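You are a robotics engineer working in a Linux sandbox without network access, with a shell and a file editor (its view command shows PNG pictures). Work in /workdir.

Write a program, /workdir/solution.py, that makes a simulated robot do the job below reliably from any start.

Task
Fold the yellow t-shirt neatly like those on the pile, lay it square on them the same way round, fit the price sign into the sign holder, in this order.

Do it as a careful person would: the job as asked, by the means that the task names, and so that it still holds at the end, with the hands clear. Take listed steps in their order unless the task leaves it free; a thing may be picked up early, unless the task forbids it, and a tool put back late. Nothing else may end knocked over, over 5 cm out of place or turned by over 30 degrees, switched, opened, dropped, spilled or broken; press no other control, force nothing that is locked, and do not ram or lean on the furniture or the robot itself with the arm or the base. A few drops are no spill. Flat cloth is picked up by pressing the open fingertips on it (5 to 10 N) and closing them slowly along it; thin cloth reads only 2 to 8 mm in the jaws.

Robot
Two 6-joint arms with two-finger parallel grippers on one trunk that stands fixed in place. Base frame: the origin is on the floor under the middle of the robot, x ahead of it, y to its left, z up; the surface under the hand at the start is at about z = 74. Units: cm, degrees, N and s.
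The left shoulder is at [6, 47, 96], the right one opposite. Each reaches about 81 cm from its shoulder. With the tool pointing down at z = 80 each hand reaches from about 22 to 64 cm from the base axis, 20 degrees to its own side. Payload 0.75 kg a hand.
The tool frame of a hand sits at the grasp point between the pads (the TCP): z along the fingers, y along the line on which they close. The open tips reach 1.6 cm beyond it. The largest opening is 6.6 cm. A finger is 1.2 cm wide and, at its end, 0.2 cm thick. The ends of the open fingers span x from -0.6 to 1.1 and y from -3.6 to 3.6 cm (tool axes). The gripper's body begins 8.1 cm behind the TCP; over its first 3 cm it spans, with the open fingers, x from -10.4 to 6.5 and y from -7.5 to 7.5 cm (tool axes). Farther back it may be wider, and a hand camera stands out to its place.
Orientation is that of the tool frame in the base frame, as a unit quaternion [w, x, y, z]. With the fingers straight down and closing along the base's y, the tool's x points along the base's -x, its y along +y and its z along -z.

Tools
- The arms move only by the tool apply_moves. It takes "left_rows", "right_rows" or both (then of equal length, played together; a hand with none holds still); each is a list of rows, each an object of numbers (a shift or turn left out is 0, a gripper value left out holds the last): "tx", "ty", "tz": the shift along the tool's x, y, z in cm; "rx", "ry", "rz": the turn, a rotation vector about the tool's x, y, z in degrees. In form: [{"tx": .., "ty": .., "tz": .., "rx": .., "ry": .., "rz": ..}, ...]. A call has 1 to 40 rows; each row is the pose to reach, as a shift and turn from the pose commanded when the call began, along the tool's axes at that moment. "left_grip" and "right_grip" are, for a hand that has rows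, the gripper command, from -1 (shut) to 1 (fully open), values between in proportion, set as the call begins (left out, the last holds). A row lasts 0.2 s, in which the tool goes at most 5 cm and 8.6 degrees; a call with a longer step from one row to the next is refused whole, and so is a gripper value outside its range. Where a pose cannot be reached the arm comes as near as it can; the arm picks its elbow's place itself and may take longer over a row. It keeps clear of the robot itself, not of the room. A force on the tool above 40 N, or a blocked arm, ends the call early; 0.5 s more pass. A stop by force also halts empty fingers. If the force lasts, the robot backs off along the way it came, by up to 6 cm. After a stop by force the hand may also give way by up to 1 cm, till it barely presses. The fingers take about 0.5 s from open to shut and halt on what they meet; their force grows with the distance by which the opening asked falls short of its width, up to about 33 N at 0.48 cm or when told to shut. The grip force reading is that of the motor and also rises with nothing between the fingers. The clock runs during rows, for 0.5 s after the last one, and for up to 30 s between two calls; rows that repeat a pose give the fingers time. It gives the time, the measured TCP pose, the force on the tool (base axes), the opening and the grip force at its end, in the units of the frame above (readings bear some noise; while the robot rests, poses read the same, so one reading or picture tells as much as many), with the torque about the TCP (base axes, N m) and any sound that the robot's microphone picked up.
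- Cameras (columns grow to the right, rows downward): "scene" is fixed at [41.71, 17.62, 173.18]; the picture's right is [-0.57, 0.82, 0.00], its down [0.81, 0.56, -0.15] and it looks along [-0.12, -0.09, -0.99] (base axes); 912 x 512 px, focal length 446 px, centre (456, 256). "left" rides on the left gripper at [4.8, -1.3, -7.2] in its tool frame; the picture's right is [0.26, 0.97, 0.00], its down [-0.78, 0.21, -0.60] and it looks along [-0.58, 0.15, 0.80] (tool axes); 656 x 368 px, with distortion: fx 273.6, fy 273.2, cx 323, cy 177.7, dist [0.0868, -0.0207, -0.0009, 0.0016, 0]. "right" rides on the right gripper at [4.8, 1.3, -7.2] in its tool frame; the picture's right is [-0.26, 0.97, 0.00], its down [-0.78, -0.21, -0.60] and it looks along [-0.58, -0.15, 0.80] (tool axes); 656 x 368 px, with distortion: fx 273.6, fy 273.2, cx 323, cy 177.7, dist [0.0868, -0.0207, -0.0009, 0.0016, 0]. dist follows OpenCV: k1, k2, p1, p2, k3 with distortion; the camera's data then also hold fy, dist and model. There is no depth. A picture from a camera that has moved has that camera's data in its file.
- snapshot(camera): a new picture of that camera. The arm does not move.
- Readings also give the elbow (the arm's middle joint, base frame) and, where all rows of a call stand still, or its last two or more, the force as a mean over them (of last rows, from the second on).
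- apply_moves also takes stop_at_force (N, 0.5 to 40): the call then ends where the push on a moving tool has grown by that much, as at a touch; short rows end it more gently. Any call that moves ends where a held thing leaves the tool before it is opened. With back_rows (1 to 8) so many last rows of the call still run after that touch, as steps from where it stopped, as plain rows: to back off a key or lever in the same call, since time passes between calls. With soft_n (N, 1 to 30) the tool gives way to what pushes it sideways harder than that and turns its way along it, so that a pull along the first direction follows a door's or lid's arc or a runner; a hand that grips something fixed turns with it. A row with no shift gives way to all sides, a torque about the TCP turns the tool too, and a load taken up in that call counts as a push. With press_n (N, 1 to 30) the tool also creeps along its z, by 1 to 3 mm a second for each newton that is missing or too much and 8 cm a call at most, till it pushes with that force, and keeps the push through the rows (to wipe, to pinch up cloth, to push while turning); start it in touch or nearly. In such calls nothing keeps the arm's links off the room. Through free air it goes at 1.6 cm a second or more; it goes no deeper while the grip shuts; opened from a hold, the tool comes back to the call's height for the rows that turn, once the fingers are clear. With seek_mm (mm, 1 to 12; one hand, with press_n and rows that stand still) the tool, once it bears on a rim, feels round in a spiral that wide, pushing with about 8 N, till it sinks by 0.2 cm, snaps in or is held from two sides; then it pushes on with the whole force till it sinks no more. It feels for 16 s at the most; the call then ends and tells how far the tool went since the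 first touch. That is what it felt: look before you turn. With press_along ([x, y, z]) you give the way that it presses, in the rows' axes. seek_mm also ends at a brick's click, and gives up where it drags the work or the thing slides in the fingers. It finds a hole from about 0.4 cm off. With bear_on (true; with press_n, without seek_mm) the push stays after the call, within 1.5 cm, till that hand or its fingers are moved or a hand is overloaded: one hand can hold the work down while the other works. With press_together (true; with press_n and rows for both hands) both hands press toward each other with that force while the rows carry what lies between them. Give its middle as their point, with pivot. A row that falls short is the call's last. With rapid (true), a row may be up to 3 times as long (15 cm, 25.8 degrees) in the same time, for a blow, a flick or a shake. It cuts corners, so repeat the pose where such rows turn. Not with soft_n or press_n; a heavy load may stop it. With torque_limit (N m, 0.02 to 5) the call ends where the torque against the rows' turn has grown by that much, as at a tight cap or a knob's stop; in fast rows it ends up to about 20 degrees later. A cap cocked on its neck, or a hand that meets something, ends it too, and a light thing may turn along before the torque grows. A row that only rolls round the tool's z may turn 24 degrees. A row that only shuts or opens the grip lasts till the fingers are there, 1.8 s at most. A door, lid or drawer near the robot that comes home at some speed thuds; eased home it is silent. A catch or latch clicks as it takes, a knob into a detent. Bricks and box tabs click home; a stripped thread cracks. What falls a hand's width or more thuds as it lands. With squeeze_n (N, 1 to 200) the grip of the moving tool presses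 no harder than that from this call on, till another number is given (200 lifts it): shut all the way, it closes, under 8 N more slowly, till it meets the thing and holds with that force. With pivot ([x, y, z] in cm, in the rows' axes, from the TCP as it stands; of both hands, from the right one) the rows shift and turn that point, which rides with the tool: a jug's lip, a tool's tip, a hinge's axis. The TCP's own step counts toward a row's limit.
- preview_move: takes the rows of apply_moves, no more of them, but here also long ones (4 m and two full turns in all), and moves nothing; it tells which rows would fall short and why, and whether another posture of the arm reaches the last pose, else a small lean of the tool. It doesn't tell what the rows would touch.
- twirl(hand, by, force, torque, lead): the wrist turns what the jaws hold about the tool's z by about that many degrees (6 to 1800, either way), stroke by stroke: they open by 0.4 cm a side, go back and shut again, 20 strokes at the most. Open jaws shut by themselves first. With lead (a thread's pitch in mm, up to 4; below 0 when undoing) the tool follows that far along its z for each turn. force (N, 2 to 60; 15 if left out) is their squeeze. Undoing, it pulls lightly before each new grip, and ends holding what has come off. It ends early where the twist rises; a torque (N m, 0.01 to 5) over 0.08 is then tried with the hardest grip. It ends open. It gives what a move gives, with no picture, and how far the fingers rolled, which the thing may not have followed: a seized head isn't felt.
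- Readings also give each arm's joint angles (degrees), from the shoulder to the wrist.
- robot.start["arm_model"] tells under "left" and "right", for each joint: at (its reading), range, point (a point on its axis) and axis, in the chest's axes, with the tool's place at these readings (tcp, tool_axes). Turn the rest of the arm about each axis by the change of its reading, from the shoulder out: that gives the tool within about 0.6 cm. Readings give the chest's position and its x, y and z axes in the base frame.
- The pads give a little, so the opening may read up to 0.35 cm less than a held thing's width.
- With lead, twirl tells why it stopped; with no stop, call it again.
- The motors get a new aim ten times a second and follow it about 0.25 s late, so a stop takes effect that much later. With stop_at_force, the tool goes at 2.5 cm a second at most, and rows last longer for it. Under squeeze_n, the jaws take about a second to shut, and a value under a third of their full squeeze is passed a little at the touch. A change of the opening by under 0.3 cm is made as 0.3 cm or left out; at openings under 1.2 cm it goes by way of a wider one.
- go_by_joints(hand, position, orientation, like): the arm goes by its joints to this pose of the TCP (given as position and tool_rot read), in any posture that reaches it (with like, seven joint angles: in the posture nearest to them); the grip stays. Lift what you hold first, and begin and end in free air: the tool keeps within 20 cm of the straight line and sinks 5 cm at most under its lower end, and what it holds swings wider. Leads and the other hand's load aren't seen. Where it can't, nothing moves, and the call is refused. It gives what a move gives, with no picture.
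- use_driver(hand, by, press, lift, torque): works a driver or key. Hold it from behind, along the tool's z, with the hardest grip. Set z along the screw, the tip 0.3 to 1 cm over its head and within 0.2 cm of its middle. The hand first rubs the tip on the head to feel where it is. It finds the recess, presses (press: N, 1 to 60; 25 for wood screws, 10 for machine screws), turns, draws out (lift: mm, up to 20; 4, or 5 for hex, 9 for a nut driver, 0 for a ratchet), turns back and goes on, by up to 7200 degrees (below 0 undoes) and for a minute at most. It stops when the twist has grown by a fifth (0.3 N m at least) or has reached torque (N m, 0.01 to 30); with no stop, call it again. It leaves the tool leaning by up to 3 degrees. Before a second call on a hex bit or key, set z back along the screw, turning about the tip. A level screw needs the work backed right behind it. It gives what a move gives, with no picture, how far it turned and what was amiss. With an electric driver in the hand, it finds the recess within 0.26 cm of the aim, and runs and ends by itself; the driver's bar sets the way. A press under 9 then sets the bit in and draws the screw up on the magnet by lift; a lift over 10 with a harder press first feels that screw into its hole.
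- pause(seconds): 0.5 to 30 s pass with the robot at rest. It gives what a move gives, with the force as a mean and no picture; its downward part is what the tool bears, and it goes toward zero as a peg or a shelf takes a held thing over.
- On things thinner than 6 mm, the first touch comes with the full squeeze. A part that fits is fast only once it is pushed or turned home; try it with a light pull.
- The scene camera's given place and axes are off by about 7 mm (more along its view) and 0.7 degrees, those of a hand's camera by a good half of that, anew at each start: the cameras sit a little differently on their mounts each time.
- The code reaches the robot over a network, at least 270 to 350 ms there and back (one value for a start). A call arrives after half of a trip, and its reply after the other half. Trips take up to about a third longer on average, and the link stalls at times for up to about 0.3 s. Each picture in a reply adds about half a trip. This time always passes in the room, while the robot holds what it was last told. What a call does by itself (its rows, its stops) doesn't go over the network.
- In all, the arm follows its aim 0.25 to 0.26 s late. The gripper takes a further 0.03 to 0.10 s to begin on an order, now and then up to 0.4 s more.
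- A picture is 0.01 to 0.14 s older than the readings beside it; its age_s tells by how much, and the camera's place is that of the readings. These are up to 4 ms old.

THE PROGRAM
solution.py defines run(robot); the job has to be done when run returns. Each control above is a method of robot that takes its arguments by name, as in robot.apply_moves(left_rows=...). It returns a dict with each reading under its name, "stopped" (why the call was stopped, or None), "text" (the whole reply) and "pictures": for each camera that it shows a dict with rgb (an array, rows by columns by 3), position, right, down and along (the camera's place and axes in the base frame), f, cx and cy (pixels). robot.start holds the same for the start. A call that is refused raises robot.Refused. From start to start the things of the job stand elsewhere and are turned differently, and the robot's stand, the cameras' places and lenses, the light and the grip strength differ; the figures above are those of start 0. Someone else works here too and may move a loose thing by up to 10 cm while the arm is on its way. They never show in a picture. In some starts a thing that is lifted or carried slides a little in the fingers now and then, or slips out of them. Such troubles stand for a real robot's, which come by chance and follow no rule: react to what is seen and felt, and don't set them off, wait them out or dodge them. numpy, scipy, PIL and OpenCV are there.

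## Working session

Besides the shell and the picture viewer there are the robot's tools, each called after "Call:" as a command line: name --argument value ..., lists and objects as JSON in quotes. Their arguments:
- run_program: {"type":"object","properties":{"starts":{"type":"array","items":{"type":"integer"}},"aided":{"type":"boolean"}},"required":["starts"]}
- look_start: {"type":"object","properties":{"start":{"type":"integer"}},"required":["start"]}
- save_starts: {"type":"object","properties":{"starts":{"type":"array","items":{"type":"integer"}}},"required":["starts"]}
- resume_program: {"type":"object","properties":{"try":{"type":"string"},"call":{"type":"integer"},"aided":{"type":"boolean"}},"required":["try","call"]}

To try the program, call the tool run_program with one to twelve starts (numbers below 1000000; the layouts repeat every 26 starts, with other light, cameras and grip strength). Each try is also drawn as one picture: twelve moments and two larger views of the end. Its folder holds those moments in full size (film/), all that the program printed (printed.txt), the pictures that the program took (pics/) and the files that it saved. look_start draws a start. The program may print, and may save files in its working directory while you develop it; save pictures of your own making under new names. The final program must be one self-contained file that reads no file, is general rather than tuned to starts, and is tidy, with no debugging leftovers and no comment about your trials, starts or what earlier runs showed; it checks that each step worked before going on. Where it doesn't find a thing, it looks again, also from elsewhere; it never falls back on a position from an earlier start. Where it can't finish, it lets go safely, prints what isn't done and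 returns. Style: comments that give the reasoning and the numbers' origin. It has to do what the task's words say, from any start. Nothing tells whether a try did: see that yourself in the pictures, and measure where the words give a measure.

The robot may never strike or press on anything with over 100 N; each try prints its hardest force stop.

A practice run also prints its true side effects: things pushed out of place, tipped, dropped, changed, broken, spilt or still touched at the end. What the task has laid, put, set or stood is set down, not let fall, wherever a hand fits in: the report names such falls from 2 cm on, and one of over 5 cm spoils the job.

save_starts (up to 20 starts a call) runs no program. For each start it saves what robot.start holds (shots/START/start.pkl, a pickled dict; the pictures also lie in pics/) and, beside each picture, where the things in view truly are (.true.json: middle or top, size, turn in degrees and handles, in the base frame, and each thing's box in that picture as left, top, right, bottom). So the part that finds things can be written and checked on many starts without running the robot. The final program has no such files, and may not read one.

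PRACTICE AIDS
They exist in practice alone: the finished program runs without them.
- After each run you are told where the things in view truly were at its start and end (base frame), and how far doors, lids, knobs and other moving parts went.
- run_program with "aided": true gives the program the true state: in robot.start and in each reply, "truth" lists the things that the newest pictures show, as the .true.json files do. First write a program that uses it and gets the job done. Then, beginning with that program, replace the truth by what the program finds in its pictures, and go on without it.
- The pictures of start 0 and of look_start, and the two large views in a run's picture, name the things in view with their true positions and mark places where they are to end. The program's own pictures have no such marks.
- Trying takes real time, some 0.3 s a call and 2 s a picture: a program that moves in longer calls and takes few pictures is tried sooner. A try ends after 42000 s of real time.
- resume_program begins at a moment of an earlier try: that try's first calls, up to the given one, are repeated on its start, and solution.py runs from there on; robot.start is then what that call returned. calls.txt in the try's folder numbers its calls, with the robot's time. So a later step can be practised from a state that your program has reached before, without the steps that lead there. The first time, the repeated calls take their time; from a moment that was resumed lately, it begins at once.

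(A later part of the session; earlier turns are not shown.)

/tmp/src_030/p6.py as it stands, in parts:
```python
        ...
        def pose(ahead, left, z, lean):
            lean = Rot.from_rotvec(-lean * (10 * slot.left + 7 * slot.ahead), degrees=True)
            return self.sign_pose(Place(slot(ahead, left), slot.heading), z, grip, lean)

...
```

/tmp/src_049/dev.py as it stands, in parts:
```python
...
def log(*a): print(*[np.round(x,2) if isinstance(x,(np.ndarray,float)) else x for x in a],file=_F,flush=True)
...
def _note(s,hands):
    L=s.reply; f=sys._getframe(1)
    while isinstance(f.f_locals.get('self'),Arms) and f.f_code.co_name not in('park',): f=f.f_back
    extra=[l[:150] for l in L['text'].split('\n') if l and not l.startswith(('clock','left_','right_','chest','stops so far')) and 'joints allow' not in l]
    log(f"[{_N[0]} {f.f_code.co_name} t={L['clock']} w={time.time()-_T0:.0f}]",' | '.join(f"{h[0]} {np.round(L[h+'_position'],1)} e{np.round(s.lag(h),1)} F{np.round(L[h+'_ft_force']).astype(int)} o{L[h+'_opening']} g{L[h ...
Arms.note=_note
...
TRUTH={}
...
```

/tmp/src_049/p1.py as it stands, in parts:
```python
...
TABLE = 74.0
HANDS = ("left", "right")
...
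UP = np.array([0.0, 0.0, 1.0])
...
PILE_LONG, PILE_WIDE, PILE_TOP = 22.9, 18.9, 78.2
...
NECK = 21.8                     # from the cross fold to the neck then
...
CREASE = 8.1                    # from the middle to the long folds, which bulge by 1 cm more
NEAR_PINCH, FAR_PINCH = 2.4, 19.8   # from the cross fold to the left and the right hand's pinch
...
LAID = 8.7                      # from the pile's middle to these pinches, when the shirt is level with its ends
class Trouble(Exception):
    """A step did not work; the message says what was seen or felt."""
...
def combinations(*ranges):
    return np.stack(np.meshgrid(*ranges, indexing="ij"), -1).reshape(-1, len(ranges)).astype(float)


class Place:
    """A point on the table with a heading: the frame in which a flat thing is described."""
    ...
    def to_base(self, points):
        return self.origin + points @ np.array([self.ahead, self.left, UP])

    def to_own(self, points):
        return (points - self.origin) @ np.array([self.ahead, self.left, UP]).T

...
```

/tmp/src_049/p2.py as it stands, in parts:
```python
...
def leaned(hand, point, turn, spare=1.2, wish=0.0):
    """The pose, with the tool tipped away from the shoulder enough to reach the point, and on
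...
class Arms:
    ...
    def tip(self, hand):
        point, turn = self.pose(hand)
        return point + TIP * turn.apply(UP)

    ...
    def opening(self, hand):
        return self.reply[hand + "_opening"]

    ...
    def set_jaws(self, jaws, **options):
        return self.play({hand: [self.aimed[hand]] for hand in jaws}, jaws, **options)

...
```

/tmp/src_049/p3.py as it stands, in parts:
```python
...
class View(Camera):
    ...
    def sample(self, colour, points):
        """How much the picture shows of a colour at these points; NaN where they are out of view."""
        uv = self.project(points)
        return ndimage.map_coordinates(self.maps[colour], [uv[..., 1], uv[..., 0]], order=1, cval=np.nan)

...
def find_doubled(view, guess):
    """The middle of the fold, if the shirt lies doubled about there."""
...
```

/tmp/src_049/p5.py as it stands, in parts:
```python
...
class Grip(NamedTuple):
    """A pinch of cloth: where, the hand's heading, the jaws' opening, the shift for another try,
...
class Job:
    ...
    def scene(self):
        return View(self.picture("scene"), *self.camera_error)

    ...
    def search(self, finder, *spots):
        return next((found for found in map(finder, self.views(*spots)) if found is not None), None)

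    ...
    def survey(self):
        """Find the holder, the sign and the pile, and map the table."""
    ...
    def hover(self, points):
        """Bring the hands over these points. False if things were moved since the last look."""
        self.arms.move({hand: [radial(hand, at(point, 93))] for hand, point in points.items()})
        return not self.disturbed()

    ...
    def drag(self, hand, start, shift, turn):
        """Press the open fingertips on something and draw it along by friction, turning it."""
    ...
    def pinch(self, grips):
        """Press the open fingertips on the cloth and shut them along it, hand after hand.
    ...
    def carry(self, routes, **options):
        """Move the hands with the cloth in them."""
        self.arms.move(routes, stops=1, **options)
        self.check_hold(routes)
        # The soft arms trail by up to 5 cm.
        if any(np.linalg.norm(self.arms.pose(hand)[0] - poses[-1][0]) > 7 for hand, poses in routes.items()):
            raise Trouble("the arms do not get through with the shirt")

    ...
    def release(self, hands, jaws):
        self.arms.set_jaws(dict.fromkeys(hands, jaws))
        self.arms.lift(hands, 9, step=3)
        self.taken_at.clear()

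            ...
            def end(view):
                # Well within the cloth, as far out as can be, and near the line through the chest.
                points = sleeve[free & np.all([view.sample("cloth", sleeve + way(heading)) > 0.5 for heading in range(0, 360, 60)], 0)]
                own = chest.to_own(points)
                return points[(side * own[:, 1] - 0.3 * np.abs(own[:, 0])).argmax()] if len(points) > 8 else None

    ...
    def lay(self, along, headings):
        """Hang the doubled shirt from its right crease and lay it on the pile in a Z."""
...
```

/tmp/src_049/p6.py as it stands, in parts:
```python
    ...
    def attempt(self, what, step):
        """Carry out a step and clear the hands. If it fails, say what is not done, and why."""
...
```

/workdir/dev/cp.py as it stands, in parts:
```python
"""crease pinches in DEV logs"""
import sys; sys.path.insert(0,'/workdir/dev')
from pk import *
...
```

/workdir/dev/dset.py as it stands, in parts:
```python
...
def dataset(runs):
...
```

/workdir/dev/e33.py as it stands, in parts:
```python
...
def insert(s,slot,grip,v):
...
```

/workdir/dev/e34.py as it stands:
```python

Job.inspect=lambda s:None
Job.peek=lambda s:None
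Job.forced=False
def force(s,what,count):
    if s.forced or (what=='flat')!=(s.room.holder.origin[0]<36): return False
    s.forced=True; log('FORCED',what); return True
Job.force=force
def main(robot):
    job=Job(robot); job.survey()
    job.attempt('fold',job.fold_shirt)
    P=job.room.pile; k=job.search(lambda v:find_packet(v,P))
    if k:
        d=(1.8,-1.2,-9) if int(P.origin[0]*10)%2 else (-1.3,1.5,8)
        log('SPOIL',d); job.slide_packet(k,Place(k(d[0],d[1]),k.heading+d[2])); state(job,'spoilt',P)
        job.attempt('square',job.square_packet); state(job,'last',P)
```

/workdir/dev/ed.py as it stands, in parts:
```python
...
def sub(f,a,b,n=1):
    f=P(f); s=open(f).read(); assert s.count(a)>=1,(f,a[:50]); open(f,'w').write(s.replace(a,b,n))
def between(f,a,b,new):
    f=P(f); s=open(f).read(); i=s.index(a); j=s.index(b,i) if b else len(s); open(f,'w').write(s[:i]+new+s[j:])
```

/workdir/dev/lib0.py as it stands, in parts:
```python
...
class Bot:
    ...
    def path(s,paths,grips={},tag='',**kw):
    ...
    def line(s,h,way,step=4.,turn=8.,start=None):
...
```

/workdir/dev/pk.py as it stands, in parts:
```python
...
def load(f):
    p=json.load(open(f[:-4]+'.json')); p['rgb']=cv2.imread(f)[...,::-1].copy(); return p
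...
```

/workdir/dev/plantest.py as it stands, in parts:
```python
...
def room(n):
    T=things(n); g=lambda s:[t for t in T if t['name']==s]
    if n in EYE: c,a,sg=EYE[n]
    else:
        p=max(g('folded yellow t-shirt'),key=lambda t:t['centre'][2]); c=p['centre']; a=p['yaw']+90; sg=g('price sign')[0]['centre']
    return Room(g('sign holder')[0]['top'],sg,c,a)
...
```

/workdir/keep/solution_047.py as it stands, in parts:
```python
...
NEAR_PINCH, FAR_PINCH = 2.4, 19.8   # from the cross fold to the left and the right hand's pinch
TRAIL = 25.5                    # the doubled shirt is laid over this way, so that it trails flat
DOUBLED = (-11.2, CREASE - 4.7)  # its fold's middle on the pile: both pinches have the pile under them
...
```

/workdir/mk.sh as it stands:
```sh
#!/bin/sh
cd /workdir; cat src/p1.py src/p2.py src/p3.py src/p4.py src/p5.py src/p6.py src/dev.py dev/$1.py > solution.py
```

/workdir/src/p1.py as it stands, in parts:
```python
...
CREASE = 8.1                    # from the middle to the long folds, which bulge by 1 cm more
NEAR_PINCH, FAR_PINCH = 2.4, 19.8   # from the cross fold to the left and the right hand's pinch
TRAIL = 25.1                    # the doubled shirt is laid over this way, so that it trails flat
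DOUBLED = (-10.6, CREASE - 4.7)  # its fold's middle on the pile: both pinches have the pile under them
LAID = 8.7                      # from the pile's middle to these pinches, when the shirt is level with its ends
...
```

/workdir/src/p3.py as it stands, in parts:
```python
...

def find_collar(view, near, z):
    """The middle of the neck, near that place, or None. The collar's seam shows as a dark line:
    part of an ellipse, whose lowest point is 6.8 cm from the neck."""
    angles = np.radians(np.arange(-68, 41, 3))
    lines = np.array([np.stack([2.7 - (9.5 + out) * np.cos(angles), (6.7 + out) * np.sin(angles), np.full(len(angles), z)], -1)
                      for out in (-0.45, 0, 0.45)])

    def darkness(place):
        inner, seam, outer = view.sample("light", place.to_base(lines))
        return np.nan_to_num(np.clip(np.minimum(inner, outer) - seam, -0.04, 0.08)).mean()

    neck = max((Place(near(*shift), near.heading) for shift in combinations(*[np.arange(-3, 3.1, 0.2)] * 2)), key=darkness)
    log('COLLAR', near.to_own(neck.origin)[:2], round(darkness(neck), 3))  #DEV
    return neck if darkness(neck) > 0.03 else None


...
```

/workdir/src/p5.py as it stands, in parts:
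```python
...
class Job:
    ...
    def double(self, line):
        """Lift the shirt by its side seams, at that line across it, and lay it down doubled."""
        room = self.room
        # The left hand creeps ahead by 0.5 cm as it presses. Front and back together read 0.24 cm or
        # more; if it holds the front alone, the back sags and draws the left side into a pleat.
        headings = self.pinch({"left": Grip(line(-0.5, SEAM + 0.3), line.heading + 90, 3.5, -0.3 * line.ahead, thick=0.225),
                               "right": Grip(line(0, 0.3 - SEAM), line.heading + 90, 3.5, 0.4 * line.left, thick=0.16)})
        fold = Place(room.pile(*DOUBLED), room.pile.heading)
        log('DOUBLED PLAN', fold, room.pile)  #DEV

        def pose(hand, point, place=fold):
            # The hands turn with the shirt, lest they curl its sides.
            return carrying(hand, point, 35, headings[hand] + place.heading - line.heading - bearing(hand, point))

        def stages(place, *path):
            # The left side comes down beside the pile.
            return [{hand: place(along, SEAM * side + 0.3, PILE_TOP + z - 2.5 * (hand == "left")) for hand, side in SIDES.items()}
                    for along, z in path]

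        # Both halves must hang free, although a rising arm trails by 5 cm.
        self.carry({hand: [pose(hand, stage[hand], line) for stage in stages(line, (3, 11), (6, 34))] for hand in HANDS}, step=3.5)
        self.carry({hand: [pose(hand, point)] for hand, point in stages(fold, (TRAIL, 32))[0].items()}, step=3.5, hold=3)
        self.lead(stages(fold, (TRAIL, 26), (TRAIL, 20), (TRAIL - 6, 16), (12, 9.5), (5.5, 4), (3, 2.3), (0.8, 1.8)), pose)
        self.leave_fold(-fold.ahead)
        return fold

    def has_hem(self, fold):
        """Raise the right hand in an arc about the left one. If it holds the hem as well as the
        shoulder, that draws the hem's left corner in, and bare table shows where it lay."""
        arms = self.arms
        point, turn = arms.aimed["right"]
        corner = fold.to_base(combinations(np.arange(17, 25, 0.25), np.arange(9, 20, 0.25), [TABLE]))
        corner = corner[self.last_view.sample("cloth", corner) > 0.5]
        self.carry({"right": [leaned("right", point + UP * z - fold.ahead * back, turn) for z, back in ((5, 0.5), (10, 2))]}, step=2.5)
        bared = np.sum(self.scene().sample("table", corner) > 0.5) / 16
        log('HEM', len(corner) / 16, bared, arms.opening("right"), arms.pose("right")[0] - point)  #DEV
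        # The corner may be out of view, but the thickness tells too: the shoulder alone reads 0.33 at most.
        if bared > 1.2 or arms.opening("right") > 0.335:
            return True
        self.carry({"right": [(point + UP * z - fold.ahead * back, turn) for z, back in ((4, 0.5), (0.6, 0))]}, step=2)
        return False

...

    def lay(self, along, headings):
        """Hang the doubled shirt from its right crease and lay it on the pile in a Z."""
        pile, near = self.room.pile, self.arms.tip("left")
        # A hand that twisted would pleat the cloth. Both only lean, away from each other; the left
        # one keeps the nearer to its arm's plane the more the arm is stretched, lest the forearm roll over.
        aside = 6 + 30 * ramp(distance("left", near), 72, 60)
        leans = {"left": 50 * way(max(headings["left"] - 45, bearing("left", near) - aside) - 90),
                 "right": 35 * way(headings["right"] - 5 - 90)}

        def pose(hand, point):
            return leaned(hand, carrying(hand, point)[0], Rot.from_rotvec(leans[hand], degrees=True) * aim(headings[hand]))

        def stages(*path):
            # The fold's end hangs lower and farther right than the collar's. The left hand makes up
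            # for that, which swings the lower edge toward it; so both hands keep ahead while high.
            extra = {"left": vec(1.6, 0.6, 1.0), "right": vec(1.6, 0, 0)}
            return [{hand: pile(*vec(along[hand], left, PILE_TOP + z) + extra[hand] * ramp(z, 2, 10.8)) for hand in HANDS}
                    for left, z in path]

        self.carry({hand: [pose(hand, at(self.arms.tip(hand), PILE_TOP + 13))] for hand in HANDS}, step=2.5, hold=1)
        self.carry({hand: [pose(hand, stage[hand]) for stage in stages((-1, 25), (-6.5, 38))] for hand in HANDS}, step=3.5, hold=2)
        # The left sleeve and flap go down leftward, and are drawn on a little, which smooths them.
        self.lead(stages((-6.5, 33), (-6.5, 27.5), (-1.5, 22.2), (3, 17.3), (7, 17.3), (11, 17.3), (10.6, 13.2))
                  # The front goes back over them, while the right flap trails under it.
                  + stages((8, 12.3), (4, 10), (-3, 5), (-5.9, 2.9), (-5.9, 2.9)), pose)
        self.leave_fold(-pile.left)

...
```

```bash
cd /workdir; sed -n '/def attempt/,$p' src/p6.py; grep -n "DOUBLED\|NEAR_PINCH\|FAR_PINCH\|LAID\|TRAIL" src/p4.py; sed -n '/def height/,/^    def [a-z_]*(self.*$/p' src/p4.py; python3 - <<'EOF'
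import sys; sys.path.insert(0,'/workdir/dev')
from ed import *
sub('p1',"DOUBLED = (-10.6, CREASE - 4.7)","DOUBLED = (-11.0, CREASE - 4.7)")
sub('p1',"TRAIL = 25.1 ","TRAIL = 25.5 ")
sub('p1',"NEAR_PINCH, FAR_PINCH = 2.4, 19.8 ","NEAR_PINCH, FAR_PINCH = 2.2, 19.8 ")
sub('p3','''def find_collar(view''','''def hem_overhang(view, fold, planned):
    """How far the doubled shirt's hem reaches beyond its neck, at the right crease.

    Three things tell it, and their median counts: the hem's edge beside the shoulder, if it is in
    view; the fold's edge, and the place where the fold was laid down, which both lie about 0.7 cm
    nearer to the print for each cm of overhang.
    """
    def edge(start, end, lefts):
        """Where bright cloth begins, on the way from start to end."""
        steps = np.linspace(start, end, 70)
        points = fold.to_base(combinations(steps, lefts, [PILE_TOP + 0.5]))
        bright = (view.sample("cloth", points) * np.exp(view.sample("light", points))).reshape(len(steps), -1).mean(1)
        return None if np.isnan(bright).any() else steps[(bright[6:] - bright[:-6]).argmax() + 3]

    hem, crease = edge(NECK + 4, NECK - 4, np.arange(-12.5, -10.5, 0.25)), edge(-3.5, 3, np.arange(-11, -5, 0.5))
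    cues = [0 if hem is None else hem - NECK, 0 if crease is None else (crease - 0.3) / 0.7, (fold.to_own(planned.origin)[0] - 0.3) / 0.7]
    log('OVERHANG', np.array(cues))  #DEV
    return np.median(cues)


def find_collar(view''')
sub('p5',"3.5, -0.3 * line.ahead, thick=0.225)","3.5, 0.1 * line.ahead, thick=0.225)")
between('p5','    def has_hem(self, fold):','    def lay(self','''    def level_halves(self, planned):
        """Stroke the doubled shirt's upper half along, till its neck is level with the hem and both
        have the pile under them. Gives the fold as it is seen then, and the hem's overhang."""
        for count in range(3):
            fold = self.search(lambda view: find_doubled(view, planned), planned(11))
            if fold is None:
                raise Trouble("the shirt does not lie neatly doubled")
            overhang = hem_overhang(self.latest_view, fold, planned)
            # The pile's top falls away from 10 cm beyond its middle on, and a finger has to rest 0.5 cm short of the neck.
            spare = 10.7 - self.room.pile.to_own(fold(NECK, -CREASE))[0]
            log('LEVEL', count, overhang, spare)  #DEV
            if count == 2 or (-0.8 < overhang < 1.5 and spare > -0.4):
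                return fold, overhang
            self.stroke(fold, np.clip(min(overhang - 0.3, spare), -2.5, 2.5))

    def stroke(self, fold, length):
        self.drag("right", fold(10.3 + np.copysign(3.3, length), -CREASE, PILE_TOP + 0.6), length * fold.ahead, 0)

    def has_hem(self, fold):
        """Raise the right hand in an arc about the left one. If it holds the hem as well as the
        shoulder, that draws the hem's left corner in, and bare table shows where it lay."""
        arms = self.arms
        point, turn = arms.aimed["right"]
        corner = fold.to_base(combinations(np.arange(17, 25, 0.25), np.arange(9, 20, 0.25), [TABLE]))
        corner = corner[self.scene().sample("cloth", corner) > 0.5]
        self.carry({"right": [leaned("right", point + UP * z - fold.ahead * back, turn) for z, back in ((5, 0.5), (10, 2))]}, step=2.5)  #DEV
        log('HEM0', len(corner) / 16, np.sum(self.scene().sample("table", corner) > 0.5) / 16, arms.opening("right"), arms.pose("right")[0] - point)  #DEV
        self.carry({"right": [leaned("right", point + UP * z - fold.ahead * back, turn) for z, back in ((10, 2), (13, 3.2))]}, step=2.5)
        bared = np.sum(self.scene().sample("table", corner) > 0.5) / 16
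        log('HEM', len(corner) / 16, bared, arms.opening("right"), arms.pose("right")[0] - point)  #DEV
        if bared > 1.2 or len(corner) / 16 < 10:
            return True
        self.carry({"right": [(point + UP * z - fold.ahead * back, turn) for z, back in ((7, 1.5), (3, 0.7), (0.6, 0.7))]}, step=2)
        return False

    def take_crease(self, planned):
        """Pinch the doubled shirt at both ends of its right crease. Gives how far along the pile
        each hand has to set its pinch down, and the hands' headings."""
        arms, pile = self.arms, self.room.pile
        for _ in range(4):
            fold, overhang = self.level_halves(planned)
            neck = Place(fold(NECK), fold.heading)
            neck = find_collar(self.last_view, neck, PILE_TOP + 1.4) or neck
            # Nearer to the pile's rounded end, the left hand's fingers would push the pile away.
            inset = max(NEAR_PINCH + 0.6 * overhang, -9.2 - pile.to_own(fold(0, -CREASE))[0])
            spots = {"right": neck(FAR_PINCH - NECK, -CREASE), "left": fold(inset, -CREASE)}
            if self.hover(spots):
                break
        # The jaws close across the crease, which forms it. Fingers that both rest on the top sheets
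        # leave the hem behind; so the right hand is turned and rolled till one bears on the hem.
        # The other one keeps 1 cm clear of the collar, which it would drag along.
        far = Grip(spots["right"], fold.heading + 33, 5.4, -0.5 * fold.ahead, 35, 6)
        # A thin hold at the fold lets the lower half sag into a pleat.
        near = Grip(spots["left"], fold.heading - 15, 4, 0.9 * fold.ahead, 45, thick=0.225)
        headings = self.pinch({"right": self.spoil(far), "left": near})
        spots = {hand: arms.tip(hand) for hand in HANDS}
        log('HELD AT', *[fold.to_own(self.arms.tip(hand)) for hand in HANDS], *[pile.to_own(self.arms.tip(hand)) for hand in HANDS], headings)  #DEV
        # A new pinch gathers cloth from the right only, lest it take the collar off the middle.
        again = far._replace(spot=far.spot - 0.3 * fold.ahead - 1.1 * fold.left, jaws=4.4, roll=9)
        for _ in range(2):
            if self.has_hem(fold):
                break
            arms.set_jaws({"right": again.jaws})
            headings.update(self.pinch({"right": again}))
            spots["right"] = arms.tip("right")
        shift = np.clip(-LAID - pile.to_own(spots["left"])[0], -1.5, 0.5)
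        return {hand: pile.to_own(spot)[0] + shift for hand, spot in spots.items()}, headings

''')
EOF
```

```text
    def attempt(self, what, step):
        """Carry out a step and clear the hands. If it fails, say what is not done, and why."""
        try:
            step()
        except (Trouble, self.robot.Refused) as trouble:
            print(f"Not done: {what}; {trouble}.")
            log('TROUBLE', trouble)  #DEV
            return False
        finally:
            self.let_go()
        return True


def run(robot):
    job = Job(robot)
    if job.attempt("any part of the job", job.survey):
        # The pile goes back to its place, and the sign into its holder, even if the fold fails.
        done = [job.attempt("folding the t-shirt onto the pile", job.fold_shirt),
                job.attempt("pushing the pile back", job.push_pile),
                job.attempt("fitting the price sign", job.fit_sign),
                # The sign may have stood in the way of a push.
                job.attempt("leaving the pile in its place", job.return_pile)]
        if all(done):
            print("Done: the t-shirt lies folded on the pile, and the price sign is in its holder.")
130:        swept = Place(self.pile(*DOUBLED), self.pile.heading).to_base(combinations((-2, 8, 16, 24), range(-24, 25, 4), [0]))
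139:        spares = [spare("left", DOUBLED[0] + TRAIL, DOUBLED[1] + SEAM, reach(101)),
140:                  spare("right", DOUBLED[0] + TRAIL, DOUBLED[1] - SEAM, reach(104))]
141:        for hand, along in (("right", LAID), ("left", -LAID)):
    def height(self, points, margin=0.0):
        """The top of whatever is at these points, or within the margin of them."""
        return np.select([self.to_clutter(points) <= margin, self.to_sign(points) < margin,
                          self.to_pile(points) < margin, self.to_holder(points) < margin],
                         [TABLE + 10, TABLE + SIGN_HIGH, PILE_TOP, HOLDER_TOP], TABLE)

    def pinch_room(self, hand, points):
```

```bash
cd /workdir; python3 - <<'EOF'
import sys,json,glob; sys.path.insert(0,'/workdir/dev')
from ed import *
sub('p5','self.latest_view','self.last_view')
sub('p5','''            if count == 2 or (-0.8 < overhang < 1.5 and spare > -0.4):
                return fold, overhang
            self.stroke(fold, np.clip(min(overhang - 0.3, spare), -2.5, 2.5))''','''            length = np.clip(min(overhang - 0.3, spare), -2.5, 2.5)
            if count == 2 or (abs(length) < 1.1 and spare > -0.4):
                return fold, overhang
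            self.stroke(fold, length)''')
sub('p5','''        headings = self.pinch({"right": self.spoil(far), "left": near})''','''        good, far = far, self.spoil(far)  #DEV
        headings = self.pinch({"right": far, "left": near})
        far = good  #DEV''')
open('src/dev.py','a').write("Job.spoil=lambda s,g:g\n")
ids={n:round(json.load(open(glob.glob(f'runs/04[6-9]_start{n}/pics/000_scene.json')[0]))['position'][0],2) for n in (243,310,224,287)}
print(ids)
open('dev/e35.py','w').write('''
Job.inspect=lambda s:None
Job.peek=lambda s:None
SPOIL=%r
def spoil(j,g):
    if not any(abs(j.robot.start['pictures']['scene']['position'][0]-x)<0.02 for x in SPOIL): return g
    log('SPOILT'); return g._replace(spot=g.spot-2.3*j.room.pile.ahead,roll=0)
Job.spoil=spoil
def meas(j,planned,tag):
    fold=j.search(lambda v:find_doubled(v,planned)) or planned
    h=hem_overhang(j.last_view,fold,planned)
    t=TRUTH['yellow t-shirt'][0]; o=planned.to_own(np.array(t['own_corners']+[t['neck']]))
    log('MEAS',tag,h,planned.to_own(fold.origin)[:2],o[[0,1,4],:2].ravel())
    return fold,h,o[1,0]-planned.to_own(fold(10,-5))[0]
def tug(j,fold,length):
    spot=fold(10.3+np.copysign(3.3,length),-CREASE)
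    j.pinch({'right':Grip(spot,fold.heading+20,3,0*UP,30)})
    p,t=j.arms.aimed['right']
    j.carry({'right':[leaned('right',p+UP*z+fold.ahead*s*(length+np.copysign(0.6,length)),t) for z,s in ((3.5,0),(3.5,1),(0.8,1))]},step=1)
    j.release(['right'],3.5)
_lv=Job.level_halves; Job.tested=False
def lv(j,planned):
    if not j.tested:
        j.tested=True
        fold,h,e=meas(j,planned,'start'); L=2*(1 if h>0.6 else -1)
        j.stroke(fold,L); fold,h,e2=meas(j,planned,'stroke %%d'%%L); good=(e-e2)/L>0.35
        j.stroke(fold,-L); fold,h,e=meas(j,planned,'stroke %%d'%%-L)
        if not good:
            tug(j,fold,L); fold,h,e2=meas(j,planned,'tug %%d'%%L)
            return fold,h
    return _lv(j,planned)
Job.level_halves=lv
def main(robot):
    job=Job(robot); job.survey()
    job.attempt('fold',job.fold_shirt)
'''%list(ids.values()))
EOF
./mk.sh e35; rm -f /tmp/mock/log.txt; python3 dev/mock.py 19; grep -v "^\[\|snap\|miss" /tmp/mock/log.txt | tail -32 | cut -c1-200
```

```text
{243: 57.12, 310: 36.88, 224: 34.48, 287: 39.26}
Not done: fold; the shirt does not lie neatly folded and square on the pile.
19 ok 278.7 []
GRIP right [(1.0, 20)]
FLAT PLAN (42.5 39.1 h-50.0)
GRIP left [(1.0, 20)]
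GRIP left [(1.0, 20)]
GRIP right [(1.0, 20)]
DOUBLED PLAN (44.2 -4.6 h7.4) (55.6 -6.5 h7.4)
OVERHANG [-0.64  0.09 -0.43]
MEAS start -0.43 [0. 0.] [10.68 19.56 17.81 20.05 26.09 15.54]
OVERHANG [-0.64  0.09 -0.43]
MEAS stroke -2 -0.43 [0. 0.] [10.68 19.56 17.81 20.05 26.09 15.54]
OVERHANG [-0.64  0.09 -0.43]
MEAS stroke 2 -0.43 [0. 0.] [10.68 19.56 17.81 20.05 26.09 15.54]
GRIP right [(1.0, 20)]
OVERHANG [-0.64  0.09 -0.43]
MEAS tug -2 -0.43 [0. 0.] [10.68 19.56 17.81 20.05 26.09 15.54]
COLLAR [0.6 0.6] -0.001
GRIP right [(1.0, 20)]
GRIP left [(1.0, 20)]
HELD AT [ 1.94 -8.1  78.87] [19.82 -8.13 78.79] [-9.06 -4.7  78.87] [ 8.82 -4.73 78.79] {'right': np.float64(40.429928118435186), 'left': np.float64(-31.401085211414404)}
HEM0 72.31 0.0 1.0 [-1.98 -0.26 10.  ]
HEM 72.31 0.0 1.0 [-3.17 -0.41 13.  ]
GRIP right [(1.0, 20)]
HEM0 72.31 0.0 1.0 [-1.98 -0.26 10.  ]
HEM 72.31 0.0 1.0 [-3.17 -0.41 13.  ]
GRIP right [(1.0, 20)]
STATE laid {'name': 'yellow t-shirt', 'centre': [60.5, 17.1, 77.2], 'corners': [[65.3, 5.3, 74.6], [66.9, 22.3, 79.8], [53.6, 27.1, 74.4], [51.3, 14.9, 75.3]], 'top_z': 84.4, 'own_corners': [[52.3, 16
   REL [-0.3, 23.0, 6.8, 23.4, 10.7, 11.7, 3.8, 31.2, 15.1, 18.9] [11.2, 10.5, 15.0, 27.1, 2.4, 33.6, -1.5, 21.8] 84.4
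PACKET [ 0.18 -3.  ] 47.23 0.49395278
PACKET [ 0.18 -3.  ] 47.23 0.49395278
STATE squared {'name': 'yellow t-shirt', 'centre': [60.5, 17.1, 77.2], 'corners': [[65.3, 5.3, 74.6], [66.9, 22.3, 79.8], [53.6, 27.1, 74.4], [51.3, 14.9, 75.3]], 'top_z': 84.4, 'own_corners': [[52.3,
   REL [-0.3, 23.0, 6.8, 23.4, 10.7, 11.7, 3.8, 31.2, 15.1, 18.9] [11.2, 10.5, 15.0, 27.1, 2.4, 33.6, -1.5, 21.8] 84.4
TROUBLE the shirt does not lie neatly folded and square on the pile
```

```bash
cd /workdir; sed -i 's/((10, 2), (13, 3.2))/((10, 2), (13, 3.8))/' src/p5.py; cat > dev/ov.py <<'EOF'
import sys; sys.path.insert(0,'/workdir/dev')
import pk
from dset import *
out=[]; pk.log=lambda *a: out.append(a)
for n,v,P,F,t in dataset(sys.argv[1:]):
    fold=find_doubled(v,F)
    if fold: h=hem_overhang(v,fold,F); print(n,np.round(out[-1][1],1).tolist(),'%.1f'%h,end=' | ')
EOF
python3 dev/ov.py 046 047 048 049; ./mk.sh e35
```

```text
210 [1.0, 0.9, -0.1] 0.9 | 212 [0.9, 0.8, 0.8] 0.8 | 213 [0.0, 2.8, 0.1] 0.1 | 216 [1.0, 0.6, 0.9] 0.9 | 217 [-0.1, 0.2, 0.2] 0.2 | 221 [2.5, 3.5, 3.1] 3.1 | 224 [0.0, 0.1, 0.6] 0.1 | 225 [0.0, 0.4, 0.4] 0.4 | 226 [0.0, -0.3, 0.7] 0.0 | 227 [0.9, 1.7, 0.4] 0.9 | 231 [0.0, 0.5, 0.7] 0.5 | 233 [0.0, 0.5, -0.1] 0.0 | 234 [2.0, 2.5, 0.4] 2.0 | 235 [2.3, 2.6, 3.5] 2.6 | 236 [1.2, 1.0, 1.1] 1.1 | 237 [0.2, -0.2, -0.3] -0.2 | 238 [0.3, -0.0, -0.3] -0.0 | 239 [0.2, 0.6, 0.0] 0.2 | 240 [0.9, 0.4, 0.4] 0.4 | 241 [-0.2, 0.2, 0.3] 0.2 | 242 [0.5, 0.1, 0.0] 0.1 | 243 [-0.6, -0.3, -0.1] -0.3 | 244 [0.0, -1.3, -0.3] -0.3 | 245 [0.2, 0.2, 0.3] 0.2 | 246 [0.5, 0.5, 0.3] 0.5 | 249 [1.4, 1.7, 1.4] 1.4 | 250 [2.1, 2.6, 3.2] 2.6 | 251 [-0.1, 0.2, 0.7] 0.2 | 251b [-0.3, 0.1, 0.4] 0.1 | 253 [-0.5, -0.6, 0.2] -0.5 | 253b [-1.0, -1.1, -0.6] -1.0 | 256 [0.0, -0.6, -0.6] -0.6 | 256b [0.0, -0.7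, -0.1] -0.1 | 259 [0.1, 0.4, 0.0] 0.1 | 259b [0.3, 0.2, 0.8] 0.3 | 261 [1.2, 1.2, 0.9] 1.2 | 261b [0.5, 0.8, 0.3] 0.5 | 268 [-1.4, -0.6, 0.4] -0.6 | 270 [-0.1, 0.1, 1.2] 0.1 | 270b [0.3, 0.2, 0.8] 0.3 | 287 [1.4, 0.8, 1.7] 1.4 | 287b [1.8, 1.3, 1.5] 1.5 | 298 [0.0, -0.2, 0.3] 0.0 | 299 [0.5, 1.4, 0.6] 0.6 | 300 [-0.2, 0.4, -0.8] -0.2 | 301 [0.9, 1.3, 0.5] 0.9 | 302 [-0.9, 0.9, 0.1] 0.1 | 303 [-0.8, -0.2, -0.1] -0.2 | 304 [0.9, 1.4, 1.0] 1.0 | 305 [0.0, -2.2, -1.4] -1.4 | 306 [0.0, 0.6, 0.3] 0.3 | 307 [0.1, 0.5, -0.0] 0.1 | 308 [0.6, 0.9, 0.4] 0.6 | 310 [-1.1, -0.2, 0.0] -0.2 | 
```

```bash
cd /workdir && ./mk.sh e35 && python3 dev/lint.py solution.py; wc -l solution.py
```

```text
unused top {'_run'} unused methods set()
run unused set() undefined {'traceback'}
cheat unused {'cloth'} undefined set()
keep unused {'s'} undefined set()
longest 316 lines 2111
2111 solution.py
```

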